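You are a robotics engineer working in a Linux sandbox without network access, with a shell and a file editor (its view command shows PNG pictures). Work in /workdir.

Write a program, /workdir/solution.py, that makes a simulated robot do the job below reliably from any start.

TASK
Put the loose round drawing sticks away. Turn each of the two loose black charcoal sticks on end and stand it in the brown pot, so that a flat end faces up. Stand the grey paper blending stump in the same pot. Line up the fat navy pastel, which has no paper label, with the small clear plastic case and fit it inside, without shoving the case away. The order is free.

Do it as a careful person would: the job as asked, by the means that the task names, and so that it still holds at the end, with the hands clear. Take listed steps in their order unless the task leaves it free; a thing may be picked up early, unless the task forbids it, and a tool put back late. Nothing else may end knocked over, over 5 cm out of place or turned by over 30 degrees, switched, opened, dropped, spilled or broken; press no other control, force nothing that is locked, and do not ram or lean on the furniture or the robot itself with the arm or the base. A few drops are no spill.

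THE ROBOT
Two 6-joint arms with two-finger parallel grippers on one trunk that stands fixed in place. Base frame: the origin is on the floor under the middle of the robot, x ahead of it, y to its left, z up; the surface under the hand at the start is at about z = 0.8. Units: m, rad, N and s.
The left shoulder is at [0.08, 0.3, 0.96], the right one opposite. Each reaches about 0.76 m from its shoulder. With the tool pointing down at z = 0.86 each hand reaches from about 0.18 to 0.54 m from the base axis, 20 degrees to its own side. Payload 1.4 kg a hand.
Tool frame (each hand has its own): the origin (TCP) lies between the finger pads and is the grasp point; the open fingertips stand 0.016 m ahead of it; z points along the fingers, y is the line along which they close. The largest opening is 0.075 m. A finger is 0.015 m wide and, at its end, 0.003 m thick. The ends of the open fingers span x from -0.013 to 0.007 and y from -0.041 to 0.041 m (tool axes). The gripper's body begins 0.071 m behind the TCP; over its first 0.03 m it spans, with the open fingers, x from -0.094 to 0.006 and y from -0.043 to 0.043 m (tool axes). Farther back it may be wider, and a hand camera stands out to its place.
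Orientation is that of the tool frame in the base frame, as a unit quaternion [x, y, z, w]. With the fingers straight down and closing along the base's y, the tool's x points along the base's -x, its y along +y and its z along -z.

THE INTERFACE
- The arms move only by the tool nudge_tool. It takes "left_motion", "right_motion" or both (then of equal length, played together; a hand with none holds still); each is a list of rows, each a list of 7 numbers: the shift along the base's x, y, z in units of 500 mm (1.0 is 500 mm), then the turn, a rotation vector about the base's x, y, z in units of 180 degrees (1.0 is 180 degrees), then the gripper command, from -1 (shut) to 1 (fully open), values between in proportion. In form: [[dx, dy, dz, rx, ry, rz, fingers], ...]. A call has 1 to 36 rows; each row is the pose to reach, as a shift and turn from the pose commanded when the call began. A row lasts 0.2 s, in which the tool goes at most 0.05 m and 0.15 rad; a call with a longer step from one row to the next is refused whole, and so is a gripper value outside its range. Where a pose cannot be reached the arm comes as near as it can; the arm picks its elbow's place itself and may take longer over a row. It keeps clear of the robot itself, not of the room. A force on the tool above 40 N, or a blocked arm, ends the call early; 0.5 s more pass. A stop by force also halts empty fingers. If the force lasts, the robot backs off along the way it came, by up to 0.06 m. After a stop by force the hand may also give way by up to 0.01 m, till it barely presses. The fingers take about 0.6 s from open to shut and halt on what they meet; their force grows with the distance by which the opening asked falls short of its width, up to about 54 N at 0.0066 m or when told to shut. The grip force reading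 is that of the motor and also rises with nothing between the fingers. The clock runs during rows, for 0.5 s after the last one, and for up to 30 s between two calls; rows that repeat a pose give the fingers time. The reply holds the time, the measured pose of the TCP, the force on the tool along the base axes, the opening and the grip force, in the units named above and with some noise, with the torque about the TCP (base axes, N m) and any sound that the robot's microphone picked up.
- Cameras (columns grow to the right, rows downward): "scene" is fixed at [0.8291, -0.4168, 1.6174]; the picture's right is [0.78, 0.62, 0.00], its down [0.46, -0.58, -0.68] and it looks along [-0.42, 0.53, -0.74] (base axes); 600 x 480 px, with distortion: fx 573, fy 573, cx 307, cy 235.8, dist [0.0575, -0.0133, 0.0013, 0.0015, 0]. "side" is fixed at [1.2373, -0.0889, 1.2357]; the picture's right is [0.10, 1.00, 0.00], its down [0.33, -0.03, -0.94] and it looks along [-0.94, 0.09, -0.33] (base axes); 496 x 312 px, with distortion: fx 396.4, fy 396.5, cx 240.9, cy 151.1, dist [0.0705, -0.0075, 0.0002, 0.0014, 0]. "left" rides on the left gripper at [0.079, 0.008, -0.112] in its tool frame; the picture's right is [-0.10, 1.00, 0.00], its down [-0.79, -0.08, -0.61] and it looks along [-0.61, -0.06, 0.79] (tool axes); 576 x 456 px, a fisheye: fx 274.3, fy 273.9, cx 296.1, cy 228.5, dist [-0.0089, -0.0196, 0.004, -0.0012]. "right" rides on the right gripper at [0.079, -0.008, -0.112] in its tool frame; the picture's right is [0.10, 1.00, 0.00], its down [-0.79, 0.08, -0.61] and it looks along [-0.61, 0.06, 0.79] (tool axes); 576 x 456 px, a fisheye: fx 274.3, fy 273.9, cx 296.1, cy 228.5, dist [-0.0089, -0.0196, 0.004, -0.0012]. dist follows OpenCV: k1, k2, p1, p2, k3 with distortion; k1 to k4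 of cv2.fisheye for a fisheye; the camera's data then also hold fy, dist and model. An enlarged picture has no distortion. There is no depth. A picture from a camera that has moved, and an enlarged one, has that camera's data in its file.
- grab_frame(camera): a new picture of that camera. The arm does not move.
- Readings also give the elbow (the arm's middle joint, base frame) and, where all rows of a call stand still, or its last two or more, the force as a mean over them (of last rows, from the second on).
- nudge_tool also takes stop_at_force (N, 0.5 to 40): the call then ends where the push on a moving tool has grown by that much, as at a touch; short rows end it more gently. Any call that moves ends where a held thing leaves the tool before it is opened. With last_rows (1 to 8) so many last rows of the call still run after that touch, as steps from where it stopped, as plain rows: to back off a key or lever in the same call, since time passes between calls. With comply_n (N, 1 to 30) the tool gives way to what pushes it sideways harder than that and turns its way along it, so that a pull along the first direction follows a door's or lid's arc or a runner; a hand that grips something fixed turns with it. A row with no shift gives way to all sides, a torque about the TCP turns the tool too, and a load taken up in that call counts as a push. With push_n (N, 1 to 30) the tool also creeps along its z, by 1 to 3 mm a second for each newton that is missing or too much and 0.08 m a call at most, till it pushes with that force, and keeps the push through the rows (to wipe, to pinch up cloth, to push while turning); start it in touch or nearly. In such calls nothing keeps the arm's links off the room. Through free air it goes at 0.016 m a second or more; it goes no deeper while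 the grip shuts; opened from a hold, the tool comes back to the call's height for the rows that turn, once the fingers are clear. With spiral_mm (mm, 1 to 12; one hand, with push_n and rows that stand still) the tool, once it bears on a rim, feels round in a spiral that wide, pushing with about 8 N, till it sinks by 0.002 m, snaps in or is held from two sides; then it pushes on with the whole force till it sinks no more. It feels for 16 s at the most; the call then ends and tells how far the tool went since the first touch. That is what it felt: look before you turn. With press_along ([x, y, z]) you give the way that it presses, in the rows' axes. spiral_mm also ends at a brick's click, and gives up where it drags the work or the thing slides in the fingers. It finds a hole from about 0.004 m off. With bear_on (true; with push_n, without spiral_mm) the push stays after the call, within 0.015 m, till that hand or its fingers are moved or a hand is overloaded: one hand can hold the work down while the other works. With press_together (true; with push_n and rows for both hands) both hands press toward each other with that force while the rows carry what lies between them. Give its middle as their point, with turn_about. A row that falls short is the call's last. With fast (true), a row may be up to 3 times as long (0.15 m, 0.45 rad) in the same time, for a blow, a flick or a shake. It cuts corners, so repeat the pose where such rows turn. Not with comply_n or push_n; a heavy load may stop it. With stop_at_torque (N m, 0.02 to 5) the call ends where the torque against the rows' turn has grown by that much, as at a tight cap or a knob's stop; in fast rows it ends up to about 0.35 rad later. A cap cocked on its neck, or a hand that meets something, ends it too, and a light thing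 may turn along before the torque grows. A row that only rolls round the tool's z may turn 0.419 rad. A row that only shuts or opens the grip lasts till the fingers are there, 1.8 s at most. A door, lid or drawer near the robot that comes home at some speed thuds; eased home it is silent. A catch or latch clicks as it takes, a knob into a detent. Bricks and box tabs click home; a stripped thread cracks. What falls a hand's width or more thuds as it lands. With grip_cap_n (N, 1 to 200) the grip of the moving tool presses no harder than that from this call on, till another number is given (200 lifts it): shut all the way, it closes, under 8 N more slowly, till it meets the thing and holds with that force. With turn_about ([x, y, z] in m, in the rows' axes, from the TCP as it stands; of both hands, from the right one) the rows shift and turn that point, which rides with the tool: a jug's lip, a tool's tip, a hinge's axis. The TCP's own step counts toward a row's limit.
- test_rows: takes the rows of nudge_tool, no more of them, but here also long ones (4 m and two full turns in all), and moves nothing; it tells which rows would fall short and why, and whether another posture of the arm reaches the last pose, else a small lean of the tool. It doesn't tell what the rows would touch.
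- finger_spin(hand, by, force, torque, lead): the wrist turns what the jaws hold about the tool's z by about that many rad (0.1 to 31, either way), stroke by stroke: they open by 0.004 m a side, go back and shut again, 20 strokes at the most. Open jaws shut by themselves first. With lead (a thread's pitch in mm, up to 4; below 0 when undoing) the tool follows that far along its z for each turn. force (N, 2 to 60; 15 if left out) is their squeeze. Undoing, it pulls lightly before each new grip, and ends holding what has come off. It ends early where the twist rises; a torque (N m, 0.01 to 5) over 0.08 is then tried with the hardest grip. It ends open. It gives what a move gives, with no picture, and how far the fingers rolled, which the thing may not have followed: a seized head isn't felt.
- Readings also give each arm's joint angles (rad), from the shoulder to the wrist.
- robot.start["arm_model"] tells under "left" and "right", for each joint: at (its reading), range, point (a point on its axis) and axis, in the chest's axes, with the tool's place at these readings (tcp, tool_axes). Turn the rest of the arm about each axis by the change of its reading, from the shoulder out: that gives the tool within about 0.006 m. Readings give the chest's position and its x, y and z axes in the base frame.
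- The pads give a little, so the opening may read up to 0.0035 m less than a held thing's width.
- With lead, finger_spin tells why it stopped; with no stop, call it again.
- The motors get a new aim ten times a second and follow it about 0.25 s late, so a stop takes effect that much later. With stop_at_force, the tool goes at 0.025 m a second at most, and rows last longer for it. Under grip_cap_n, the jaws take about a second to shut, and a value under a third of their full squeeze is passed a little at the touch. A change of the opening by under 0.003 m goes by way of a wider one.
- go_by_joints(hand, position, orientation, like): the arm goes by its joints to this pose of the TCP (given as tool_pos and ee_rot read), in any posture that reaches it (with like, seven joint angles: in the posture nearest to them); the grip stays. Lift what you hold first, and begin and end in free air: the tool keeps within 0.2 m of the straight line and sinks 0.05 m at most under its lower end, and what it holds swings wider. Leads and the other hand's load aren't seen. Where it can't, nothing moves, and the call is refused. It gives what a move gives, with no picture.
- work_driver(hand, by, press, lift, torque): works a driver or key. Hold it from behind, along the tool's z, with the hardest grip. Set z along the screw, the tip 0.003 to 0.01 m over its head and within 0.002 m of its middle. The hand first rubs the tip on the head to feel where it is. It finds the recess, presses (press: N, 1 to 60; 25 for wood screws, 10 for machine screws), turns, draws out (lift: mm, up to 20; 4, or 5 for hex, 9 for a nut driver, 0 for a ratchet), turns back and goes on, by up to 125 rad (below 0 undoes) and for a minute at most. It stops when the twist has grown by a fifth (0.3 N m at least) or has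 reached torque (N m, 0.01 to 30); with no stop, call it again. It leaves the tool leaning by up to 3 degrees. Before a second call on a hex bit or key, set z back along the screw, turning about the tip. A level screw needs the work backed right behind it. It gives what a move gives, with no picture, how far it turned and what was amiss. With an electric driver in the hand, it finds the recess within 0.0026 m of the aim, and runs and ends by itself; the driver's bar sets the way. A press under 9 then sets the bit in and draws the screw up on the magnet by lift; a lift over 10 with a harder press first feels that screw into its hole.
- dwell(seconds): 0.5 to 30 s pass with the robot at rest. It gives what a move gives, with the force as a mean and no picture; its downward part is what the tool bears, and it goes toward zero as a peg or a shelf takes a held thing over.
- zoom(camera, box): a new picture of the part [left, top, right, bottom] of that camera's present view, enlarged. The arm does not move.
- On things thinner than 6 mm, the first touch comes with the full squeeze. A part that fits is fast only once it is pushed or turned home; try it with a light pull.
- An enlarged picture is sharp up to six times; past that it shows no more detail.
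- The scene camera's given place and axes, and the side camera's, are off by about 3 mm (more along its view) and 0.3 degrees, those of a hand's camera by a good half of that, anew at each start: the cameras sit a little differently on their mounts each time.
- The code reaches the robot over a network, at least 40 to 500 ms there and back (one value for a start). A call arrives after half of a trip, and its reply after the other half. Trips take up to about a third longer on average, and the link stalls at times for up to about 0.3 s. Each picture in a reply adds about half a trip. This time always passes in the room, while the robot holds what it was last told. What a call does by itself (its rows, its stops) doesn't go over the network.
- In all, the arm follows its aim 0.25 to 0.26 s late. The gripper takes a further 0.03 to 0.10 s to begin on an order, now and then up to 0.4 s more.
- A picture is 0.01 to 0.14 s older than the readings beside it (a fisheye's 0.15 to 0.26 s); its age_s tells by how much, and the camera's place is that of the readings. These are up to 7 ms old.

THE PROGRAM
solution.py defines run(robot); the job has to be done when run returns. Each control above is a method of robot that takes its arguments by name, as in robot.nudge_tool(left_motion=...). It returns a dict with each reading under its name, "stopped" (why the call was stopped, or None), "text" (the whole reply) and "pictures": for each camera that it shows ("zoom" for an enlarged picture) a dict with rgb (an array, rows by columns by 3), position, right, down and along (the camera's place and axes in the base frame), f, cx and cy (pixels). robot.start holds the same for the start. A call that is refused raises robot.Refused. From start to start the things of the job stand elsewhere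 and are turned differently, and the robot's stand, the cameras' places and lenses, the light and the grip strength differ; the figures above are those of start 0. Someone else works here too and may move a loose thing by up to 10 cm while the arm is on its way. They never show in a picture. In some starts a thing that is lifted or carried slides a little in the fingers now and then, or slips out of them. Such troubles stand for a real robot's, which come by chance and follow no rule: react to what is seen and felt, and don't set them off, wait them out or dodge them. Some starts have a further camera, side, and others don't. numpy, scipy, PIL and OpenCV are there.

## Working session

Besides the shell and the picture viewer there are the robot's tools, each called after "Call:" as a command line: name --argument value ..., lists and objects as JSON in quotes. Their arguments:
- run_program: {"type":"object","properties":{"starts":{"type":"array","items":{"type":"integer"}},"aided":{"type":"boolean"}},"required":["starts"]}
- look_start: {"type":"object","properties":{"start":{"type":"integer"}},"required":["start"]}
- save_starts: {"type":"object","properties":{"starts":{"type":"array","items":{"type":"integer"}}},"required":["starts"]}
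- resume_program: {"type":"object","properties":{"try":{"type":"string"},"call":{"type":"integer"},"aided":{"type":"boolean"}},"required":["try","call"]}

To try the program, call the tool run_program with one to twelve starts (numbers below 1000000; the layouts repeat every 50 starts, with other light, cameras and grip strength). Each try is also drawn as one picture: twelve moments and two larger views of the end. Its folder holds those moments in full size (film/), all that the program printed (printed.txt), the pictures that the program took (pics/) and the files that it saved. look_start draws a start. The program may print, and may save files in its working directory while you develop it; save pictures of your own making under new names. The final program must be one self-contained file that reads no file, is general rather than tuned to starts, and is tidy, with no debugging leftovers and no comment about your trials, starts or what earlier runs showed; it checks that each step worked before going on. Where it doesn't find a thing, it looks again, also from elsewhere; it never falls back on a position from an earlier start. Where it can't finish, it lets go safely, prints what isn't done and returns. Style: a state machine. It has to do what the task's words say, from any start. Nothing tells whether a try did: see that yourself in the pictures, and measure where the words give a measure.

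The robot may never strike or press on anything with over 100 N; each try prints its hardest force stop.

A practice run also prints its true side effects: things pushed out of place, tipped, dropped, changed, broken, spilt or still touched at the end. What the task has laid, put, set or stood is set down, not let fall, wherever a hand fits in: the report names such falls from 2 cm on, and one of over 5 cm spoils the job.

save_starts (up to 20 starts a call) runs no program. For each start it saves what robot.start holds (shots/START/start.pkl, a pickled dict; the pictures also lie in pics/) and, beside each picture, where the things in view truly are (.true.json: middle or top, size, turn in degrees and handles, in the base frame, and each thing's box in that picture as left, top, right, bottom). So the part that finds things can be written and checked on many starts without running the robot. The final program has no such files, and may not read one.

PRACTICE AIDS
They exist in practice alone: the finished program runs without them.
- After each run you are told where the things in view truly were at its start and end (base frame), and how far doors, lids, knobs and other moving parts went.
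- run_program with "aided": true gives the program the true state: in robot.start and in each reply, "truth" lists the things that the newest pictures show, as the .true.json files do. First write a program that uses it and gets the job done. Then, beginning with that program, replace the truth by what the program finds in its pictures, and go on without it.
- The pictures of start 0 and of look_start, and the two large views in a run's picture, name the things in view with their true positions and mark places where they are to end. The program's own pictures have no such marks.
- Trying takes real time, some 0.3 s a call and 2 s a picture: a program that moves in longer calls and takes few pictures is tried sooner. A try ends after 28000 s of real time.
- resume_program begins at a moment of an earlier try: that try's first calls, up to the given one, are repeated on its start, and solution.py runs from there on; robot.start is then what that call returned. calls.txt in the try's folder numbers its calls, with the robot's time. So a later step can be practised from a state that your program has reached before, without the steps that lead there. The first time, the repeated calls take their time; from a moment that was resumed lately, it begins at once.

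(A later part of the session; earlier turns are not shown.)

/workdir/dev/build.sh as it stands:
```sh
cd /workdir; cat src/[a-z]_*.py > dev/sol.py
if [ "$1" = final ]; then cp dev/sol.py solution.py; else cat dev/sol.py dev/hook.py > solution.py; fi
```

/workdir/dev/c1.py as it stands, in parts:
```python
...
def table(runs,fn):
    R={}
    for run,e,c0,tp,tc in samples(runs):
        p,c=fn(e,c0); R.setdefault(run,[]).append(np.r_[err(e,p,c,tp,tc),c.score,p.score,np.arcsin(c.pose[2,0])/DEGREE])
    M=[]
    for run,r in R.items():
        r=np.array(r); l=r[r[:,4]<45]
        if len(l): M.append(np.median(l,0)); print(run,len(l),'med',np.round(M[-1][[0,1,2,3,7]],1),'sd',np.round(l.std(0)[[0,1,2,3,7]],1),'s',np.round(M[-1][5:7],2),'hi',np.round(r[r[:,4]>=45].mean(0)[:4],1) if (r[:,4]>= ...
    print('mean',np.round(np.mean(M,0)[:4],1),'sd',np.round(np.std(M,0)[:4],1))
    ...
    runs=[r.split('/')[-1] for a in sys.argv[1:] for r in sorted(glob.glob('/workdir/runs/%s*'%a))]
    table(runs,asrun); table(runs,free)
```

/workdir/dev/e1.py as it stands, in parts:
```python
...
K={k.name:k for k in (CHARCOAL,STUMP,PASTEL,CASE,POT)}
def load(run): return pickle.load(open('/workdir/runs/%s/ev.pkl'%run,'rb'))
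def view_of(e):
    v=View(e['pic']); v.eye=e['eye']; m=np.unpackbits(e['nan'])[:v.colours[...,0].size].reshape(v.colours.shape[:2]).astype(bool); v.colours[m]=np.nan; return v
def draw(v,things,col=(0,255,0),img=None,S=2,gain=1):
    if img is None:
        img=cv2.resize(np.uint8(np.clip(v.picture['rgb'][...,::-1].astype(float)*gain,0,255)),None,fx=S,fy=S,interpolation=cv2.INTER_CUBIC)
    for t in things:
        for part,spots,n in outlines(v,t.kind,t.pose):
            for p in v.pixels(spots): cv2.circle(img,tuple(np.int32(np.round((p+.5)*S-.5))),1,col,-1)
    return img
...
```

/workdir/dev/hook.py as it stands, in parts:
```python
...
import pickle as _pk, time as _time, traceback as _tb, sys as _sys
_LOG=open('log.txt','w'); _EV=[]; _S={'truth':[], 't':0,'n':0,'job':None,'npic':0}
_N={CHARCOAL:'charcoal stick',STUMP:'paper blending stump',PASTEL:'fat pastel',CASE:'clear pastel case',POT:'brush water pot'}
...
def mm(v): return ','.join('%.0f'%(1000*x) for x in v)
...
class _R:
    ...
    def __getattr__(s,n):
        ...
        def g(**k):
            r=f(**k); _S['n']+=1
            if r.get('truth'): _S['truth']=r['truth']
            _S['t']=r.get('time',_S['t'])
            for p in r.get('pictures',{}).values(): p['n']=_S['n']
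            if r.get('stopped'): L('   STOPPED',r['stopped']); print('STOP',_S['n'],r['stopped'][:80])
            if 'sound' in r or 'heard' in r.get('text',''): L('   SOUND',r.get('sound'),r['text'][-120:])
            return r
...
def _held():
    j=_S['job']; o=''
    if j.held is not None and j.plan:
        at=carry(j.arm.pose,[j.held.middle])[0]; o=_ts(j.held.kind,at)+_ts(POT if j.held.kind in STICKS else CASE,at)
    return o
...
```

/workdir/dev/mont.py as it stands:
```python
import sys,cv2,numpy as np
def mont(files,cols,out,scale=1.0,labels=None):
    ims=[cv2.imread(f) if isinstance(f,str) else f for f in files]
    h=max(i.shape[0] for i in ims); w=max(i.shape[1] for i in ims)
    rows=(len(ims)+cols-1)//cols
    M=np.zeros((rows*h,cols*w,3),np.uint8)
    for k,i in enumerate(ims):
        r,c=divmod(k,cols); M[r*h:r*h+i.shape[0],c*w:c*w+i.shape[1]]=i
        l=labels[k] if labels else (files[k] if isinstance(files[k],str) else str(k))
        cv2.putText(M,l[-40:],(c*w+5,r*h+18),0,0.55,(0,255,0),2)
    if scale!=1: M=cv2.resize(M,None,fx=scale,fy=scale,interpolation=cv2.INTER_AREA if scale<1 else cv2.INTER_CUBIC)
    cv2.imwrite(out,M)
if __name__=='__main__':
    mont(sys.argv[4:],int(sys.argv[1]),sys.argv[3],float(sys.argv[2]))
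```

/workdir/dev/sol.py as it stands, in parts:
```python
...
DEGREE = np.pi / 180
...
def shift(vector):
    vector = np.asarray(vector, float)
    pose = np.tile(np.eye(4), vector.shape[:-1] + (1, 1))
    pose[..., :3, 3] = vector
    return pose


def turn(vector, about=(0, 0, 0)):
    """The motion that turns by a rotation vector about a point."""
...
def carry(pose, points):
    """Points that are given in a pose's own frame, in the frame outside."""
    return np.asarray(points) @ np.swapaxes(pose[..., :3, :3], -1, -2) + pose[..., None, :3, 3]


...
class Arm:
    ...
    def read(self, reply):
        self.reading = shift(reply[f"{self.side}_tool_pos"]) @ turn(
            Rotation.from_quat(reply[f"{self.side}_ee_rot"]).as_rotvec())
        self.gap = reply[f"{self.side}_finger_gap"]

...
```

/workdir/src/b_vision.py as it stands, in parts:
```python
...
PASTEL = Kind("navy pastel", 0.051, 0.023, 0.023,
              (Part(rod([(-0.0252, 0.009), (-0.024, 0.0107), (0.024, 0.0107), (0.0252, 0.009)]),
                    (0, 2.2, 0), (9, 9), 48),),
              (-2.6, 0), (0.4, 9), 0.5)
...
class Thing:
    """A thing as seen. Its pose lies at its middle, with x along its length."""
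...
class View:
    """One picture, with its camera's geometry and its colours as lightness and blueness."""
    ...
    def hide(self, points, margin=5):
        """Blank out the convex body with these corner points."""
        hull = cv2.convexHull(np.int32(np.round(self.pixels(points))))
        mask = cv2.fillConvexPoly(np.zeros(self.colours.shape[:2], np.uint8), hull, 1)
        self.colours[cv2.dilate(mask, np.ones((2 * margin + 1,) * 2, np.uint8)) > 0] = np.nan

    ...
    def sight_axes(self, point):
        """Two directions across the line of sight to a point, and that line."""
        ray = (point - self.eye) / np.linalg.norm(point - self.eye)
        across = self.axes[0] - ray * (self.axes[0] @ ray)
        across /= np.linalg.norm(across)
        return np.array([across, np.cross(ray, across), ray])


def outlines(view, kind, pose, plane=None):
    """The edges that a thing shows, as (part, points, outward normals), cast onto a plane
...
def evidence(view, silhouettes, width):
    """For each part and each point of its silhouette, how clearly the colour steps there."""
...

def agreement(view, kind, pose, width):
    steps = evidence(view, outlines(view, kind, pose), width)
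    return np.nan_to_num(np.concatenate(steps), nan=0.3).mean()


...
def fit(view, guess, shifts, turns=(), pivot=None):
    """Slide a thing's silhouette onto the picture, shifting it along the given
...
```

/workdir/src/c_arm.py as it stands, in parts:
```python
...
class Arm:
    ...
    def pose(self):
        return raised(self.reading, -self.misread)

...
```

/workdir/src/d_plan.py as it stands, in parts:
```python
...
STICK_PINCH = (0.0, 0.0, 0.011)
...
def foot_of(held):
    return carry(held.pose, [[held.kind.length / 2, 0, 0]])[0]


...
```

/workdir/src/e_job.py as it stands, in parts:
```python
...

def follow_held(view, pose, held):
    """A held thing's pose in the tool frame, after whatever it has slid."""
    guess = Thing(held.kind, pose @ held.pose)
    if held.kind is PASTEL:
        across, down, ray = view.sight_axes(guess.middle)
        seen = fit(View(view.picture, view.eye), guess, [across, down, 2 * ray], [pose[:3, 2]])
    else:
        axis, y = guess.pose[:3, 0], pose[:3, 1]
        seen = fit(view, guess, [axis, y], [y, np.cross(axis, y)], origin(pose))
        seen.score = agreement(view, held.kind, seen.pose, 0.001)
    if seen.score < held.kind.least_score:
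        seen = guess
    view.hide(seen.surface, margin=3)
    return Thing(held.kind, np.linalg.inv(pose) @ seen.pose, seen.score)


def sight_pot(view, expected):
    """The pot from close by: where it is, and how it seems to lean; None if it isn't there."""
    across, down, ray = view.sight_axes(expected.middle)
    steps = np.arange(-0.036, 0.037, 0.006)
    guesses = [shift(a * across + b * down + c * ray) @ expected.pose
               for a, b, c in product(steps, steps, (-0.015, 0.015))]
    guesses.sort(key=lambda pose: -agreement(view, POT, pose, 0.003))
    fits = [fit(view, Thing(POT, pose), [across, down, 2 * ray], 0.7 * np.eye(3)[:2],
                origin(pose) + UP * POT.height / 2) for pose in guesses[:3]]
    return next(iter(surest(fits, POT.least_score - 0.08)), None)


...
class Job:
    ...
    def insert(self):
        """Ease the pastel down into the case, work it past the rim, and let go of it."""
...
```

```bash
cd /workdir && sed -i 's/table(runs,asrun); table(runs,free)/table(runs,asrun)/; s/l=r\[r\[:,4\]<45\]/l=r[(r[:,4]<45)\&(r[:,4]>17)]/' dev/c1.py && python3 dev/c1.py 010 012 013 | cut -c1-130; for s in 25 39; do echo == $s; grep -A14 -m3 '^STAND' runs/013_start$s/log.txt | grep -v -e 'near #' -e 'spot' -e 'edge' -e SURVEY -e CHOOSE | cut -c1-170 | head -34; done
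```

```text
012_start1 4 med [-0.2 -0.3 -1.4  1.1  3.3] sd [0.9 0.5 1.2 0.9 0.8] s [0.63 0.73] hi [ 0.9 -1.6 -1.3  0.4]
012_start10 4 med [ 0.7  1.4 -0.4  0.8  0.5] sd [0.4 0.6 0.3 0.8 0.5] s [0.75 0.88] hi [0.2 1.5 0.8 0.7]
012_start14 3 med [ 0.4 -1.7 -4.7  2.2 -0.3] sd [0.8 0.5 0.2 0.4 0.6] s [0.69 0.77] hi [-2.  -3.4 -6.6  3.5]
012_start18 7 med [-1.6  1.3 -0.5  1.4  1.8] sd [0.4 0.5 0.7 1.  0.1] s [0.73 0.89] hi 
012_start21 3 med [ 0.5  2.2  1.5  2.3 -1. ] sd [0.1 0.2 0.5 0.5 0.2] s [0.66 0.73] hi [-0.3 -2.3 -2.8  1.9]
012_start4 3 med [ 1.2  1.9  0.9 -1.6  1.8] sd [0.6 0.1 0.2 0.9 0.8] s [0.74 0.95] hi [-0.8  1.1 -0.1  0.8]
012_start5 2 med [-0.3  0.1 -1.1 -1.4  2. ] sd [0.4 0.  0.1 0.2 0.3] s [0.74 0.84] hi [ 0.9  0.   0.5 -2.4]
012_start7 2 med [0.9 2.2 0.9 2.  3.1] sd [0.1 0.  0.  0.1 0.3] s [0.68 0.77] hi [1.3 3.3 0.7 1.4]
013_start13 5 med [-0.1  3.1  1.5 -2.   1. ] sd [0.5 0.4 0.7 1.  0.9] s [0.74 0.79] hi [ 0.2  2.3  0.6 -1.5]
013_start23 3 med [-0.8 -1.1 -0.6  0.8 -1. ] sd [0.9 0.5 0.3 1.1 1.3] s [0.68 0.69] hi [ 0.1 -0.1  0.4 -1. ]
013_start25 2 med [ 1.8  0.2  0.  -3.   3.1] sd [0.  0.1 0.2 0.1 0.5] s [0.71 0.83] hi [ 2.3 -0.6  0.1 -2.4]
013_start30 5 med [ 0.8  1.1 -0.3 -1.9 -3.1] sd [0.5 0.6 0.6 0.9 0.5] s [0.74 0.87] hi 
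013_start38 2 med [ 0.5  1.6  0.4  0.7 -1.5] sd [0.5 0.6 0.7 0.3 0. ] s [0.69 0.81] hi [0.7 1.5 2.1 1. ]
013_start39 2 med [-0.2  2.   2.3  0.1  2. ] sd [0.1 0.1 0.5 0.5 0. ] s [0.74 0.75] hi [-2.1 -0.8  0.9  0.4]
013_start43 2 med [ 1.2  0.3 -0.5  1.7  0.1] sd [0.7 0.1 0.2 0.3 0.6] s [0.73 0.87] hi [ 2.9 -2.6 -1.6  0.9]
013_start45 6 med [ 0.4  1.4  0.1 -1.2 -2.2] sd [0.7 1.2 1.  1.  1. ] s [0.64 0.71] hi [-0.1  1.9  2.1 -0.5]
mean [ 0.3  1.  -0.1  0.1] sd [0.8 1.3 1.5 1.7]
== 25
STAND #14 t=32
  held #15 43.5,0.0,24.7 -> 48.5,1.2,31.0 b15->20 s0.81  true-in-tool 43,-2,25 wt5  T[ch 425,-9,841 y-131 t96 f835]
  swing #16 l True to 659,64,1024 miss 30.5,17.0,-4.7 gap8.8
  held #17 48.5,1.2,31.0 -> 54.1,1.8,34.1 b20->21 s0.74  true-in-tool 52,-4,28 wt62  T[ch 609,30,975 y-162 t76 f920]
  pot #17 po 769,86,833 y0 s0.74 d 5,11,-10 tilt [ 2.4 -2.1]  T[po 766,75,842 y-133 t0]
  go #18 miss 1.2,-1.0,-0.8  T[ch 736,92,961 y-111 t81 f899] T[po 766,75,842 y-133 t0]
  lower #25 left -1.5  T[ch 754,85,887 y-128 t82 f825] T[po 766,75,842 y-133 t0]
  fingers #26 34 gap 33.8 at 761,91,921  T[ch 754,85,887 y-128 t82 f825] T[po 766,75,842 y-133 t0] =>  T[ch 780,76,860 y170 t98 f803] T[po 766,75,842 y-133 t0]
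  go #27 miss -2.4,-1.3,6.8  T[ch 780,76,860 y170 t98 f803] T[po 766,75,842 y-133 t0]
  swing #28 l True to 220,470,950 miss 0.8,3.0,0.2 gap37.8
  gained True
--
STAND #42 t=88
  held #43 43.1,0.0,31.6 -> 46.0,1.5,30.4 b19->16 s0.81  true-in-tool 45,-4,28 wt2  T[ch 456,132,855 y-63 t27 f848]
  swing #44 r True to 642,55,1022 miss -0.1,-6.2,0.1 gap9.2
  held #45 46.0,1.5,30.4 -> 44.9,1.5,29.0 b16->15 s0.79  true-in-tool 41,2,28 wt78  T[ch 646,73,973 y6 t83 f911]
  pot #45 po 759,79,832 y0 s0.69 d -5,3,-11 tilt [ 2.7 -1.6]  T[po 766,75,842 y-133 t0]
LAY #45 t=95
  swing #46 r True to 479,88,863 miss -2.0,4.7,-11.1 gap9.2
  touch #49 True misread 3.4 miss -2.0,-2.5,-0.2
  fingers #50 34 gap 33.8 at 488,95,822  T[ch 455,133,805 y-57 t25 f798] T[po 766,75,842 y-133 t0] =>  T[ch 455,133,805 y-57 t25 f798] T[po 766,75,842 y-133 t0]
  swing #52 r True to 220,-470,950 miss -2.2,-2.1,-11.6 gap37.1
--
STAND #66 t=142
  held #67 40.3,0.0,32.0 -> 43.0,0.6,32.3 b19->18 s0.81  true-in-tool 41,-5,28 wt1  T[ch 449,130,847 y-58 t60 f840]
  swing #68 r True to 642,55,1020 miss -1.1,-5.0,-0.5 gap8.8
  held #69 43.0,0.6,32.3 -> 43.8,1.4,32.8 b18->18 s0.80  true-in-tool 38,2,28 wt79  T[ch 646,70,975 y16 t86 f912]
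  pot #69 po 760,79,831 y0 s0.71 d -3,5,-11 tilt [ 2.4 -1.9]  T[po 766,75,842 y-133 t0]
LAY #69 t=149
  swing #70 r True to 477,88,863 miss -3.3,3.9,-15.3 gap8.8
  touch #73 True misread 3.3 miss -1.7,-2.9,-0.1
  fingers #74 34 gap 33.8 at 485,95,823  T[ch 453,130,805 y-52 t58 f798] T[po 766,75,842 y-133 t0] =>  T[ch 453,130,805 y-52 t58 f798] T[po 766,75,842 y-133 t0]
  swing #77 r True to 220,-470,950 miss -257.7,-551.6,12.6 gap38.0
== 39
STAND #19 t=52
  held #20 42.4,0.0,27.8 -> 38.2,1.3,28.8 b19->22 s0.76  true-in-tool 34,-16,27 wt5  T[ch 382,12,833 y-6 t109 f824]
  swing #21 r True to 687,-55,1015 miss 1.0,-2.6,-11.0 gap8.9
  held #22 38.2,1.3,28.8 -> 40.0,0.0,29.9 b22->23 s0.78  true-in-tool 32,6,22 wt82  T[ch 691,-49,987 y-66 t81 f925]
  pot #22 po 783,36,825 y-0 s0.71 d 6,1,-17 tilt [2.4 0.5]  T[po 780,37,842 y157 t0]
LAY #22 t=60
  swing #23 r True to 330,24,862 miss -2.9,-2.0,0.2 gap8.9
  touch #26 True misread -5.8 miss -3.4,-1.1,-0.0
  fingers #27 34 gap 33.7 at 335,33,818  T[ch 376,37,805 y-4 t107 f799] T[po 780,37,842 y157 t0] =>  T[ch 376,37,805 y-4 t108 f799] T[po 780,37,842 y157 t0]
  swing #30 r True to 220,-470,950 miss -0.4,-2.3,-6.4 gap38.0
--
STAND #47 t=131
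  held #48 40.6,0.0,27.0 -> 37.9,1.0,28.8 b19->22 s0.76  true-in-tool 33,-16,25 wt5  T[ch 373,29,836 y-4 t83 f828]
  swing #49 r True to 686,-54,1015 miss -0.6,-2.7,-9.5 gap8.9
  held #50 37.9,1.0,28.8 -> 40.4,-0.2,31.4 b22->24 s0.78  true-in-tool 30,6,20 wt82  T[ch 691,-49,988 y-71 t100 f926]
  pot #50 po 781,35,826 y-0 s0.71 d 4,0,-16 tilt [2.7 0.5]  T[po 780,37,842 y157 t0]
LAY #50 t=139
  swing #51 r True to 321,40,862 miss -0.8,-1.2,-1.1 gap8.9
  touch #54 True misread -5.5 miss -2.0,-0.4,-0.0
  fingers #55 34 gap 33.7 at 326,47,818  T[ch 364,52,806 y-3 t85 f800] T[po 780,37,842 y157 t0] =>  T[ch 364,53,805 y-3 t84 f799] T[po 780,37,842 y157 t0]
  swing #58 r True to 220,-470,950 miss -1.1,-2.7,-7.2 gap38.0
--
STAND #70 t=196
  held #71 44.6,0.0,27.3 -> 46.3,-2.8,27.7 b14->14 s0.82  true-in-tool 42,-0,27 wt1  T[ch 362,53,847 y-3 t81 f840]
  swing #72 l True to 670,34,1020 miss 1.3,6.5,4.3 gap8.9
  held #73 46.3,-2.8,27.7 -> 46.2,-2.8,27.9 b14->14 s0.78  true-in-tool 47,-6,23 wt73  T[ch 661,17,964 y6 t82 f904]
  pot #73 po 790,37,833 y0 s0.59 d 13,2,-9 tilt [ 7.5 -2.1]  T[po 780,37,842 y157 t0]
  go #74 miss 16.2,1.8,-49.5  T[ch 762,39,1018 y98 t82 f956] T[po 780,37,842 y157 t0]
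  lower #84 left 2.0  T[ch 782,35,872 y93 t81 f810] T[po 780,37,842 y157 t0]
  fingers #85 34 gap 34.0 at 772,50,920  T[ch 782,35,872 y93 t81 f810] T[po 780,37,842 y157 t0] =>  T[ch 781,42,865 y96 t77 f804] T[po 780,37,842 y157 t0]
  go #86 miss -6.8,-5.1,13.5  T[ch 769,50,862 y119 t76 f803] T[po 780,37,842 y157 t0]
  swing #87 l True to 220,470,950 miss 0.6,2.4,-4.2 gap38.0
  gained True
```

```bash
cd /workdir && sed -n '74,80p' runs/013_start25/calls.txt; grep -A22 'swing #77' runs/013_start25/log.txt | cut -c1-150; grep -h -e ' swing' -e ' go #' runs/01[023]*/log.txt | awk '{for(i=1;i<=NF;i++) if($i=="miss"){split($(i+1),a,","); d=sqrt(a[1]^2+a[2]^2+a[3]^2); if(d>24) print}}' | cut -c1-130
```

```text
74 162.2 s nudge_tool
75 164.5 s nudge_tool
76 166.3 s nudge_tool
77 167.7 s nudge_tool
78 168.0 s grab_frame
79 169.2 s zoom
80 169.7 s zoom
  swing #77 r True to 220,-470,950 miss -257.7,-551.6,12.6 gap38.0
  spot po po 763,75,842 y0 s0.78
  spot ch ch 450,128,805 y128 s0.90
  spot bl 
  spot na 
  spot cl cl 399,-231,814 y87 s0.82
  swing #92 l True to 330,250,970 miss 0.7,-2.1,0.8 gap37.8
  swing #94 l True to 330,80,970 miss 3.5,-5.5,-1.9 gap38.0
  edge 0.246 stood 1 boxed False things 5
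CHOOSE #95 t=209
  plan ch 450,128,805 y128 s0.90 right b18 r-18 cost 7.0 
APPROACH #95 t=209
  swing #96 l True to 220,470,950 miss -3.4,4.6,1.0 gap37.8
  swing #97 r True to 478,86,864 miss -0.6,4.3,10.1 gap33.8
  near #98 ch 455,131,815 y123 s0.98 d 4.4,3.2,9.9  T[ch 453,130,805 y-52 t58 f798]
GRIP #98 t=221
  touch #102 True misread 3.4 miss -1.7,-1.8,-4.6
  near #103 ch 455,132,811 y122 s0.97 d 0.5,0.8,5.6  T[ch 453,130,805 y-52 t58 f798]
   STOPPED stopped in row 1 (right hand): the held thing left the tool; the commanded pose is now the measured one
  fingers #104 0 gap 0.0 at 482,90,826  =>  T[ch 444,123,805 y-53 t29 f798] T[po 766,75,842 y-133 t0]
  fingers #105 34 gap 33.8 at 486,94,829  T[ch 444,123,805 y-53 t29 f798] T[po 766,75,842 y-133 t0] =>  T[ch 442,121,805 y-52 t44 f798] T[po 766,75,84
SURVEY #105 t=233
  swing #107 r True to 220,-470,950 miss -4.8,-3.7,-12.8 gap37.1
  go #28 miss 2.6,2.6,29.8  T[ch 728,119,863 y116 t110 f803] T[po 736,102,842 y-65 t0]
  go #133 miss 3.8,2.7,26.2  T[na 470,-126,815 y-167 t100] T[cl 470,-127,813 y-167 t0]
  go #28 miss -0.1,4.6,31.8  T[ch 656,-41,816 y-159 t18 f804] T[po 692,-22,837 y116 t80]
  swing #64 l False to 462,31,861 miss -17.6,16.6,-22.0 gap0.0
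  go #27 miss 1.6,3.4,24.4  T[ch 729,27,864 y-129 t75 f803] T[po 709,18,842 y156 t0]
  go #48 miss 11.4,-21.0,-41.6  T[bl 721,-2,1016 y-145 t93 f943] T[po 734,-23,842 y50 t0]
  go #164 miss -33.3,11.9,10.1  T[ch 659,-13,999 y15 t97 f937] T[po 735,-16,842 y10 t0]
  go #19 miss 9.0,1.5,-52.5  T[ch 693,19,987 y-150 t95 f924] T[po 709,17,842 y154 t0]
  go #79 miss 13.9,-25.9,-21.7  T[bl 691,55,1001 y150 t86 f927] T[po 709,17,842 y154 t0]
  go #18 miss 8.7,0.9,-28.7  T[ch 698,48,1025 y86 t94 f963] T[po 698,48,842 y16 t0]
  swing #16 l True to 659,64,1024 miss 30.5,17.0,-4.7 gap8.8
  swing #77 r True to 220,-470,950 miss -257.7,-551.6,12.6 gap38.0
  swing #151 r True to 645,56,1020 miss 20.1,-9.1,-19.2 gap8.8
  go #17 miss 8.8,12.9,-43.7  T[ch 715,-86,1011 y-69 t86 f948] T[po 721,-67,842 y-164 t0]
  go #81 miss 13.7,-3.2,-37.2  T[bl 714,-68,1011 y125 t94 f938] T[po 721,-67,842 y-164 t0]
  go #74 miss 16.2,1.8,-49.5  T[ch 762,39,1018 y98 t82 f956] T[po 780,37,842 y157 t0]
  swing #95 r True to 679,-74,1020 miss 19.3,-17.4,-9.1 gap9.0
  go #18 miss 9.0,3.8,-40.0  T[ch 778,71,995 y-39 t99 f933] T[po 796,73,842 y143 t0]
```

```bash
cd /workdir && python3 - <<'E'
s=open('dev/hook.py').read()
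s=s.replace("""            if r.get('stopped'):""","""            if n=='nudge_tool':
                sd='left' if 'left_motion' in k else 'right'; rows=k[sd+'_motion']; p=np.array(r[sd+'_tool_pos']); q=_S.get(sd,np.array(s.start[sd+'_tool_pos'])); _S[sd]=p
                print('#%d t%.1f %s %s rows%d cmd %s got %s at %s F %s'%(_S['n'],r['time'],_sys._getframe(2).f_code.co_name+'<'+_sys._getframe(3).f_code.co_name+'<'+_sys._getframe(4).f_code.co_name,sd[0],len(rows),mm(np.array(rows[-1][:3])*0.5),mm(p-q),mm(p),np.round(r[sd+'_ft_force']).astype(int)),_held(),'|',' / '.join(x for x in r['text'].split('\\n') if not x.startswith(('left_','right_','time','chest','truth')))[:400],file=_CALLS,flush=True)
            if r.get('stopped'):""").replace("_LOG=open(","_CALLS=open('moves.txt','w'); _LOG=open(")
s=s.replace("    j=_S['job']; o=''\n    if j.held","    j=_S['job']; o=''\n    if j and j.held")
open('dev/hook.py','w').write(s)
E
cat dev/p1.py; for s in 30 45; do grep -B6 -A2 -E 'left (78|102)' runs/013_start$s/log.txt | cut -c1-170; done
```

```text
from v1 import *
for s in range(int(sys.argv[1]),int(sys.argv[2])):
    st=pickle.load(open(f'/workdir/shots/{s}/start.pkl','rb')); v=View(st['pictures']['scene']); T=truth(s); t0=time.time()
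    th=[Thing.on_table(k,p,y) for k in T for p,y in T[k]]
    w=World(v,table_edge(v),th,[])
    # the unparked grippers would count as lid
    g=level_grid((0.5,0),(0.45,0.6),0.004,0.8); m=(w.to_lid==0)
    n,lab,stt,cen=cv2.connectedComponentsWithStats(np.uint8(m)); keep=[i for i in range(1,n) if cen[i][1]*0.004+0.05>0.52]
    w.to_lid=w.distances(np.isin(lab,keep)); w.to_clutter[g[...,0]<0.42]=0.05
    o='%2d '%s; slot=0
    for t in th[:4]:
        p=best_plan(w,t,slot); slot+=1
        if p is None: o+='| NONE '; continue
        g=p.grasp; o+='| %s%s b%3.0f r%3.0f %4.1f '%('*' if p.stopover else ' ',g.side[0],g.lean/DEGREE,g.roll/DEGREE,p.cost)
        w.swap(t)
    print(o,'%.0fs'%(time.time()-t0))
STAND #69 t=140
  held #70 36.2,0.0,25.9 -> 32.6,0.0,23.4 b23->21 s0.67  true-in-tool 35,2,28 wt1  T[bl 504,231,850 y120 t51 f839]
  swing #71 l True to 604,241,1018 miss -3.7,-2.0,-4.3 gap13.3
  held #72 32.6,0.0,23.4 -> 32.6,0.0,23.4 b21->21 s0.00  true-in-tool 40,4,38 wt76  T[bl 616,245,967 y-2 t87 f894]
  pot #72 po 696,167,855 y0 s0.68 d 8,0,13 tilt [-2.7  0.3]  T[po 690,171,842 y-76 t0]
  go #73 miss 1.3,-0.4,-9.3  T[bl 708,172,979 y172 t99 f906] T[po 690,171,842 y-76 t0]
  lower #78 left 78.3  T[bl 717,170,953 y172 t101 f881] T[po 697,170,846 y-76 t8]
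  go #79 miss 2.6,1.7,18.9  T[bl 614,240,990 y-6 t86 f917] T[po 690,171,842 y-76 t0]
RELOCATE #79 t=160
STAND #46 t=100
  held #47 44.7,0.0,27.7 -> 43.3,3.8,28.1 b18->19 s0.80  true-in-tool 44,4,29 wt1  T[ch 540,71,845 y94 t3 f839]
  swing #48 l True to 701,149,1018 miss -2.2,0.9,5.3 gap8.8
  held #49 43.3,3.8,28.1 -> 44.0,3.5,28.3 b19->19 s0.76  true-in-tool 53,6,31 wt77  T[ch 707,160,952 y-49 t75 f890]
  pot #49 po 805,63,857 y0 s0.70 d 10,-19,15 tilt [0.  2.7]  T[po 796,73,842 y143 t0]
  go #50 miss -0.2,-0.1,5.9  T[ch 788,72,954 y-146 t99 f892] T[po 796,73,842 y143 t0]
  lower #52 left 102.9  T[ch 787,72,979 y-143 t98 f917] T[po 796,73,842 y143 t0]
  go #53 miss -0.8,3.6,9.3  T[ch 713,139,998 y-61 t80 f936] T[po 796,73,842 y143 t0]
RELOCATE #53 t=118
```

```bash
cd /workdir && python3 dev/e1.py 013_start30 70 72
```

```text
(no output)
```

View /tmp/e.png

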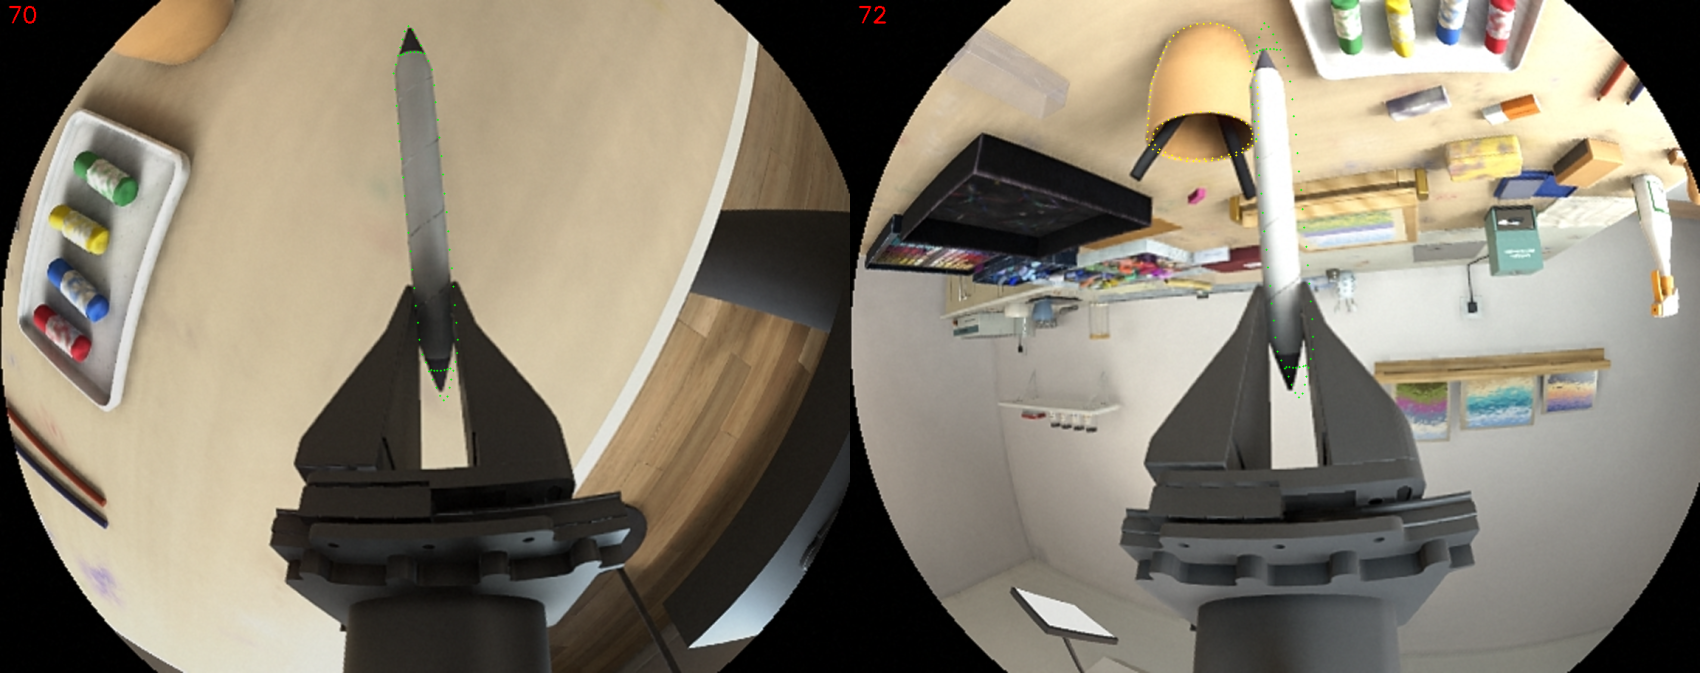

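```bash
cd /workdir && python3 - <<'E'
def sub(f,a,b,n=1):
    s=open(f).read(); assert s.count(a)>=1,(f,a); assert n==0 or s.count(a)==n,(f,a,s.count(a)); open(f,'w').write(s.replace(a,b))
V,A,P,J='src/b_vision.py','src/c_arm.py','src/d_plan.py','src/e_job.py'
s=open(J).read(); i=s.index('def follow_held'); j=s.index('def sight_pot')
s=s[:i]+'''def refit_stick(view, pose, guess):
    """Fit a held stick, which may have swung about the fingertips or slid along itself."""
    kind, y, pinch = guess.kind, pose[:3, 1], carry(pose, [STICK_PINCH])[0]

    def merit(stick, width):
        moved = np.linalg.norm(foot_of(stick) - foot_of(guess))
        return agreement(view, kind, stick.pose, width) - 0.6 * moved

    slid = [Thing(kind, shift(y * aside) @ turn(y * swing * DEGREE, pinch) @ guess.pose
                  @ shift([way, 0, 0]))
            for swing, way, aside in product(range(-48, 17, 4), np.arange(-0.01, 0.021, 0.005),
                                             (-0.002, 0, 0.002))]
    slid.sort(key=lambda stick: -merit(stick, 0.0015))
    fits = [fit(view, stick, [stick.pose[:3, 0], y], [y, np.cross(stick.pose[:3, 0], y)], pinch)
            for stick in (guess, *slid[:3])]
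    best = max(fits, key=lambda stick: merit(stick, 0.001))
    return Thing(kind, best.pose, agreement(view, kind, best.pose, 0.001))


def follow_held(view, pose, held):
    """A held thing's pose in the tool frame, after whatever it has slid."""
    guess = Thing(held.kind, pose @ held.pose)
    if held.kind is PASTEL:
        across, down, ray = view.sight_axes(guess.middle)
        seen = fit(View(view.picture, view.eye), guess, [across, down, 2 * ray], [pose[:3, 2]])
    else:
        seen = refit_stick(view, pose, guess)
    if seen.score < held.kind.least_score - 0.05:
        seen = guess
    view.hide(seen.surface, margin=3)
    return Thing(held.kind, np.linalg.inv(pose) @ seen.pose, seen.score)


'''+s[j:]
open(J,'w').write(s)
E
sh dev/build.sh; cat > dev/h1.py <<'E'
import sys,glob,time; sys.path.insert(0,'/workdir/dev')
from e1 import *
B=lambda h:np.arctan2(h[2,0],np.hypot(h[0,0],h[1,0]))/DEGREE
D=[]
for a in sys.argv[1:]:
  for run in sorted(glob.glob('/workdir/runs/%s*'%a)):
    for e in load(run.split('/')[-1]):
        if e['tag']=='held' and e['exp'][0]!=PASTEL.name:
            k=K[e['exp'][0]]; v=view_of(e); pose=e['tool']; g=Thing(k,pose@e['exp'][1]); t0=time.time()
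            s=refit_stick(v,pose,g); old=Thing(k,e['things'][0][1]); d=(foot_of(s)-foot_of(old))@pose[:3,:3]*1e3
            t=min([t for t in e['truth'] if t['name'] in('charcoal stick','paper blending stump')],key=lambda t:np.linalg.norm(t['centre']-s.middle))
            tt=np.degrees(np.arcsin(min(1,max(0,(t['foot_top_z'][1]-t['foot_top_z'][0]-0.002)/k.length))))
            D.append(d)
            if np.linalg.norm(d)>4 or s.score<0.55: print(run.split('/')[-1],e['pic']['n'],k.name[:2],'s%.2f old%.2f'%(s.score,e['things'][0][2]),'dfoot',np.round(d).astype(int),'b %.0f old %.0f new %.0f'%tuple(B(np.linalg.inv(pose)@x.pose) for x in(g,old,s)),'wt %.0f true %.0f'%(np.arcsin(abs(s.pose[2,0]))/DEGREE,tt),'%.1fs'%(time.time()-t0))
print(len(D))
E
python3 dev/h1.py 013 012
```

```text
013_start13 14 ch s0.80 old0.78 dfoot [ 2 -1 14] b 18 old 18 new 24 wt 4 true 6 0.4s
013_start13 16 ch s0.50 old0.00 dfoot [ 2  1 18] b 18 old 18 new 26 wt 78 true 75 0.2s
013_start13 63 ch s0.87 old0.81 dfoot [ 4 -1 34] b 23 old 22 new 35 wt 13 true 6 0.2s
013_start13 65 ch s0.86 old0.78 dfoot [ 5 -1 42] b 22 old 22 new 38 wt 84 true 77 0.2s
013_start13 164 bl s0.67 old0.68 dfoot [ 0 -1 40] b 19 old 22 new 39 wt 86 true 83 0.3s
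013_start23 17 ch s0.83 old0.79 dfoot [ 4 -1 26] b 19 old 19 new 30 wt 72 true 68 0.3s
013_start23 146 ch s0.85 old0.80 dfoot [ 4 -1 36] b 19 old 20 new 34 wt 15 true 6 0.3s
013_start23 148 ch s0.82 old0.78 dfoot [ 4 -1 27] b 20 old 20 new 31 wt 90 true 80 0.3s
013_start25 15 ch s0.86 old0.81 dfoot [ 4 -1 25] b 15 old 20 new 30 wt 15 true 5 0.3s
013_start25 17 ch s0.76 old0.74 dfoot [ 3  0 20] b 20 old 21 new 29 wt 67 true 61 0.2s
013_start25 43 ch s0.85 old0.81 dfoot [ 3  1 23] b 19 old 16 new 26 wt 8 true 6 0.2s
013_start25 45 ch s0.85 old0.79 dfoot [ 6  2 37] b 16 old 15 new 30 wt 79 true 80 0.2s
013_start25 67 ch s0.86 old0.81 dfoot [ 4  1 32] b 19 old 18 new 31 wt 12 true 5 0.2s
013_start25 69 ch s0.82 old0.80 dfoot [ 2  0 16] b 18 old 18 new 25 wt 82 true 83 0.3s
013_start25 125 ch s0.82 old0.76 dfoot [ 6  1 27] b 17 old 17 new 28 wt 11 true 6 0.5s
013_start25 127 ch s0.80 old0.75 dfoot [ 8  0 23] b 17 old 17 new 26 wt 82 true 83 0.5s
013_start25 150 ch s0.86 old0.80 dfoot [ 5  1 36] b 20 old 17 new 32 wt 12 true 5 0.4s
013_start25 152 ch s0.80 old0.77 dfoot [1 0 9] b 17 old 18 new 22 wt 73 true 77 0.3s
013_start25 205 ch s0.87 old0.81 dfoot [ 5  2 33] b 20 old 16 new 29 wt 10 true 5 0.4s
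013_start25 252 bl s0.62 old0.60 dfoot [ 1  1 11] b 13 old 15 new 20 wt 86 true 83 0.5s
013_start25 274 bl s0.71 old0.66 dfoot [-1  0 -5] b 18 old 17 new 15 wt 5 true 9 0.6s
013_start25 276 bl s0.64 old0.59 dfoot [ 3  2 28] b 17 old 17 new 28 wt 85 true 83 0.6s
013_start30 15 ch s0.86 old0.81 dfoot [ 3 -1 22] b 23 old 21 new 30 wt 6 true 6 0.3s
013_start30 17 ch s0.84 old0.78 dfoot [ 5 -2 30] b 21 old 23 new 34 wt 83 true 80 0.3s
013_start30 43 ch s0.81 old0.79 dfoot [ 1 -1  9] b 15 old 14 new 19 wt 4 true 6 0.3s
013_start30 70 bl s0.71 old0.67 dfoot [ 0  0 10] b 23 old 21 new 26 wt 4 true 8 0.6s
013_start30 72 bl s0.73 old0.00 dfoot [-11  -3  54] b 21 old 21 new 46 wt 79 true 83 0.6s
013_start30 83 bl s0.68 old0.62 dfoot [-1  0 19] b 21 old 32 new 41 wt 20 true 21 0.5s
013_start30 85 bl s0.73 old0.67 dfoot [-2 -1 31] b 32 old 38 new 49 wt 77 true 80 0.5s
013_start38 14 ch s0.88 old0.79 dfoot [ 4  2 39] b 22 old 24 new 38 wt 17 true 5 0.4s
013_start38 16 ch s0.84 old0.77 dfoot [ 4  1 30] b 24 old 24 new 36 wt 85 true 80 0.3s
013_start38 127 ch s0.83 old0.79 dfoot [ 4  1 21] b 22 old 22 new 30 wt 7 true 6 0.3s
013_start38 129 ch s0.83 old0.78 dfoot [ 1  1 15] b 22 old 23 new 29 wt 83 true 80 0.3s
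013_start39 20 ch s0.85 old0.76 dfoot [ 4  2 44] b 19 old 22 new 40 wt 22 true 7 0.3s
013_start39 22 ch s0.83 old0.78 dfoot [ 3  1 31] b 22 old 23 new 35 wt 78 true 83 0.3s
013_start39 48 ch s0.86 old0.76 dfoot [ 4  2 40] b 19 old 22 new 39 wt 21 true 6 0.3s
013_start39 50 ch s0.83 old0.78 dfoot [ 3  1 27] b 22 old 24 new 35 wt 78 true 80 0.4s
013_start39 73 ch s0.78 old0.78 dfoot [0 0 5] b 14 old 14 new 17 wt 75 true 74 0.3s
013_start39 102 bl s0.73 old0.65 dfoot [ 1 -2 32] b 21 old 22 new 35 wt 81 true 83 0.6s
013_start39 197 ch s0.86 old0.79 dfoot [ 4 -2 32] b 19 old 21 new 34 wt 17 true 6 0.3s
013_start39 199 ch s0.80 old0.73 dfoot [ 5 -2 40] b 21 old 21 new 37 wt 83 true 83 0.3s
013_start43 15 ch s0.84 old0.77 dfoot [ 7  2 45] b 14 old 11 new 30 wt 16 true 4 0.4s
013_start43 17 ch s0.77 old0.73 dfoot [ 6  1 20] b 11 old 15 new 23 wt 81 true 77 0.3s
013_start43 94 ch s0.84 old0.78 dfoot [ 7  2 39] b 14 old 17 new 32 wt 17 true 5 0.3s
013_start43 96 ch s0.82 old0.75 dfoot [ 6  2 37] b 17 old 14 new 29 wt 74 true 72 0.3s
013_start45 15 ch s0.88 old0.80 dfoot [ 5 -1 40] b 18 old 20 new 36 wt 16 true 4 0.4s
013_start45 17 ch s0.72 old0.70 dfoot [ 4 -1 31] b 20 old 17 new 30 wt 83 true 77 0.4s
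013_start45 47 ch s0.90 old0.80 dfoot [ 5 -1 42] b 18 old 19 new 36 wt 18 true 5 0.4s
013_start45 49 ch s0.79 old0.76 dfoot [ 3  0 20] b 19 old 19 new 28 wt 83 true 77 0.3s
013_start45 56 ch s0.90 old0.80 dfoot [ 5 -1 39] b 19 old 21 new 36 wt 19 true 5 0.4s
013_start45 58 ch s0.80 old0.75 dfoot [ 3  0 19] b 21 old 20 new 29 wt 83 true 75 0.3s
013_start45 108 bl s0.74 old0.66 dfoot [ 3  0 33] b 15 old 15 new 29 wt 15 true 8 0.5s
013_start45 110 bl s0.72 old0.65 dfoot [ 2  0 44] b 15 old 17 new 35 wt 82 true 83 0.6s
012_start1 16 ch s0.89 old0.82 dfoot [ 6  2 40] b 15 old 15 new 31 wt 15 true 5 0.3s
012_start1 18 ch s0.89 old0.78 dfoot [ 5  1 37] b 15 old 15 new 30 wt 84 true 77 0.3s
012_start1 46 bl s0.73 old0.68 dfoot [ 2  1 34] b 17 old 20 new 34 wt 84 true 78 0.5s
012_start1 132 ch s0.85 old0.81 dfoot [ 4 -1 32] b 19 old 19 new 32 wt 13 true 6 0.3s
012_start1 134 ch s0.81 old0.76 dfoot [ 5 -1 32] b 19 old 19 new 31 wt 88 true 77 0.2s
012_start10 15 ch s0.85 old0.79 dfoot [ 6 -2 35] b 14 old 17 new 31 wt 16 true 4 0.4s
012_start10 17 ch s0.52 old0.00 dfoot [ 5 -2 27] b 17 old 17 new 28 wt 81 true 74 0.4s
012_start10 45 bl s0.68 old0.65 dfoot [0 0 4] b 18 old 15 new 17 wt 2 true 6 0.6s
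012_start10 47 bl s0.67 old0.67 dfoot [ 1 -1 26] b 15 old 13 new 25 wt 80 true 78 0.6s
012_start10 136 ch s0.86 old0.82 dfoot [ 4  1 30] b 19 old 19 new 31 wt 13 true 5 0.4s
012_start10 138 ch s0.86 old0.80 dfoot [ 4  1 29] b 19 old 19 new 31 wt 86 true 74 0.3s
012_start14 16 ch s0.89 old0.81 dfoot [ 5  2 33] b 19 old 19 new 32 wt 13 true 5 0.3s
012_start14 18 ch s0.82 old0.76 dfoot [ 5  2 34] b 19 old 19 new 33 wt 84 true 74 0.3s
012_start14 81 bl s0.66 old0.00 dfoot [-1  3 -4] b 19 old 19 new 17 wt 1 true 7 0.6s
012_start14 157 ch s0.86 old0.81 dfoot [ 4  1 27] b 19 old 20 new 31 wt 13 true 6 0.3s
012_start14 159 ch s0.83 old0.76 dfoot [ 4  2 29] b 20 old 20 new 31 wt 86 true 75 0.3s
012_start14 168 ch s0.87 old0.80 dfoot [ 5  1 33] b 20 old 20 new 33 wt 16 true 8 0.3s
012_start14 170 ch s0.83 old0.77 dfoot [ 4  1 29] b 20 old 21 new 32 wt 84 true 74 0.3s
012_start18 15 ch s0.85 old0.79 dfoot [ 3 -1 25] b 22 old 24 new 34 wt 11 true 5 0.2s
012_start18 44 ch s0.87 old0.79 dfoot [ 3 -1 32] b 24 old 24 new 37 wt 13 true 6 0.3s
012_start18 46 ch s0.82 old0.76 dfoot [ 2 -1 24] b 24 old 27 new 36 wt 84 true 77 0.4s
012_start18 109 bl s0.71 old0.00 dfoot [ 0  0 10] b 22 old 22 new 27 wt 3 true 7 0.5s
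012_start18 111 bl s0.72 old0.68 dfoot [ 0 -1 32] b 22 old 26 new 38 wt 87 true 83 0.4s
012_start21 17 ch s0.85 old0.80 dfoot [ 3 -2 30] b 24 old 24 new 36 wt 13 true 6 0.2s
012_start21 147 ch s0.83 old0.80 dfoot [ 2 -1 15] b 22 old 22 new 28 wt 6 true 5 0.4s
012_start21 149 ch s0.78 old0.74 dfoot [ 3 -1 20] b 22 old 21 new 29 wt 84 true 75 0.4s
012_start4 16 ch s0.87 old0.79 dfoot [ 4 -1 29] b 23 old 23 new 35 wt 13 true 6 0.3s
012_start4 18 ch s0.87 old0.80 dfoot [ 4 -1 33] b 23 old 24 new 36 wt 82 true 74 0.4s
012_start4 45 ch s0.87 old0.80 dfoot [ 4 -1 28] b 18 old 18 new 30 wt 10 true 6 0.4s
012_start4 47 ch s0.81 old0.77 dfoot [ 4 -1 21] b 18 old 19 new 28 wt 80 true 75 0.4s
012_start4 76 bl s0.69 old0.00 dfoot [ 3 -3 36] b 13 old 13 new 28 wt 13 true 9 0.5s
012_start4 78 bl s0.72 old0.71 dfoot [ 2 -1 30] b 13 old 21 new 32 wt 86 true 77 0.4s
012_start5 15 ch s0.89 old0.80 dfoot [ 5 -2 40] b 24 old 23 new 38 wt 16 true 6 0.2s
012_start5 17 ch s0.79 old0.76 dfoot [ 3 -1 27] b 23 old 24 new 35 wt 82 true 83 0.2s
012_start5 43 ch s0.87 old0.81 dfoot [ 5 -1 32] b 18 old 18 new 30 wt 11 true 7 0.2s
012_start5 45 ch s0.77 old0.73 dfoot [ 3 -1 23] b 18 old 18 new 27 wt 79 true 75 0.3s
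012_start5 72 bl s0.70 old0.00 dfoot [0 1 5] b 19 old 19 new 22 wt 75 true 73 0.6s
012_start7 14 ch s0.84 old0.81 dfoot [ 3 -2 29] b 14 old 13 new 26 wt 10 true 6 0.2s
012_start7 16 ch s0.71 old0.70 dfoot [1 0 4] b 13 old 13 new 15 wt 68 true 72 0.2s
012_start7 69 ch s0.88 old0.80 dfoot [ 4 -2 33] b 22 old 22 new 35 wt 12 true 5 0.2s
012_start7 71 ch s0.83 old0.76 dfoot [ 4 -2 29] b 22 old 21 new 33 wt 83 true 80 0.2s
012_start7 178 bl s0.72 old0.00 dfoot [ 2 -1 41] b 22 old 22 new 38 wt 15 true 8 0.4s
116
```

```bash
cd /workdir && python3 - <<'E'
def sub(f,a,b,n=1):
    s=open(f).read(); assert s.count(a)>=1,(f,a); assert n==0 or s.count(a)==n,(f,a,s.count(a)); open(f,'w').write(s.replace(a,b))
V,A,P,J='src/b_vision.py','src/c_arm.py','src/d_plan.py','src/e_job.py'
sub(V,'''def agreement(view, kind, pose, width):
    steps = evidence(view, outlines(view, kind, pose), width)
    return np.nan_to_num(np.concatenate(steps), nan=0.3).mean()''','''def agreement(view, kind, pose, width, unseen=0.3):
    steps = evidence(view, outlines(view, kind, pose), width)
    return np.nan_to_num(np.concatenate(steps), nan=unseen).mean()''')
s=open(J).read(); i=s.index('def refit_stick'); j=s.index('def follow_held')
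s=s[:i]+'''def refit_stick(view, pose, guess):
    """Fit a held stick, whose weight may have swung it about the fingertips or drawn it out."""
    kind, y, pinch = guess.kind, pose[:3, 1], carry(pose, [STICK_PINCH])[0]

    def merit(stick):
        moved = np.linalg.norm(foot_of(stick) - foot_of(guess))
        return agreement(view, kind, stick.pose, 0.0012, unseen=0.8) - 0.6 * moved

    slides = ([turn(-y * swing * DEGREE, pinch) for swing in range(0, 50, 2)]
              + [shift(guess.pose[:3, 0] * way) for way in np.arange(0.003, 0.025, 0.003)])
    skews = [shift(y * aside) @ turn(pose[:3, 2] * skew * DEGREE, pinch)
             for aside, skew in product((-0.0015, 0, 0.0015), (-1.5, 0, 1.5))]
    slid = max((Thing(kind, skew @ slide @ guess.pose) for slide, skew in product(slides, skews)),
               key=merit)
    axis = slid.pose[:3, 0]
    seen = fit(view, slid, [axis, y], [np.cross(axis, y)], pinch)
    return Thing(kind, seen.pose, agreement(view, kind, seen.pose, 0.001))


'''+s[j:]
open(J,'w').write(s)
E
sh dev/build.sh; sed -i 's/np.linalg.norm(d)>4 or s.score<0.55/np.linalg.norm(d)>9 or s.score<0.55/; s/^print(len(D))/print(len(D),np.round(np.median(D,0),1),np.round(np.std(D,0),1))/' dev/h1.py; python3 dev/h1.py 013 012
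```

```text
013_start13 16 ch s0.48 old0.00 dfoot [-56  -4  62] b 18 old 18 new 64 wt 58 true 75 0.1s
013_start13 162 bl s0.68 old0.71 dfoot [ 1 -1 10] b 23 old 19 new 23 wt 1 true 5 0.2s
013_start13 164 bl s0.63 old0.68 dfoot [ 0 -1  9] b 19 old 22 new 27 wt 82 true 83 0.2s
013_start23 96 bl s0.57 old0.60 dfoot [16  1  8] b 19 old 17 new 19 wt 1 true 6 0.3s
013_start25 15 ch s0.79 old0.81 dfoot [ -2   0 -12] b 15 old 20 new 15 wt 1 true 5 0.1s
013_start25 205 ch s0.83 old0.81 dfoot [ 1  1 10] b 20 old 16 new 20 wt 1 true 5 0.1s
013_start25 250 bl s0.67 old0.71 dfoot [ 1  1 10] b 17 old 13 new 17 wt 2 true 8 0.2s
013_start30 70 bl s0.70 old0.67 dfoot [ 0 -1 11] b 23 old 21 new 27 wt 4 true 8 0.3s
013_start30 72 bl s0.59 old0.00 dfoot [-9 -3 16] b 21 old 21 new 31 wt 86 true 83 0.3s
013_start30 85 bl s0.62 old0.67 dfoot [  1   2 -12] b 32 old 38 new 32 wt 86 true 80 0.3s
013_start43 17 ch s0.74 old0.73 dfoot [-1  0 -9] b 11 old 15 new 11 wt 70 true 77 0.1s
013_start43 96 ch s0.74 old0.75 dfoot [8 0 8] b 17 old 14 new 17 wt 66 true 72 0.1s
012_start10 17 ch s0.49 old0.00 dfoot [ 1 -1  0] b 17 old 17 new 17 wt 73 true 74 0.2s
012_start14 81 bl s0.55 old0.00 dfoot [18  3  6] b 19 old 19 new 19 wt 1 true 7 0.2s
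116 [0.1 0.  0.5] [5.8 0.7 7.1]
```

```bash
cd /workdir && cat > /tmp/z.py <<'E'
import sys,glob; sys.path.insert(0,'/workdir/dev')
from e1 import *
ims=[]
for run,n in (('013_start13',16),('012_start10',17),('013_start30',72),('013_start23',96),('012_start14',81),('013_start30',85)):
    e=[e for e in load(run) if e['tag']=='held' and e['pic']['n']==n][0]
    k=K[e['exp'][0]]; v=view_of(e); pose=e['tool']; g=Thing(k,pose@e['exp'][1]); s=refit_stick(v,pose,g)
    im=draw(v,[s],gain=1.3); draw(v,[g],(0,0,255),im); ims.append(im[:600,430:730])
mont(ims,6,'/tmp/m.png',1.0,list('abcdef'))
E
python3 /tmp/z.py
```

```text
(no output)
```

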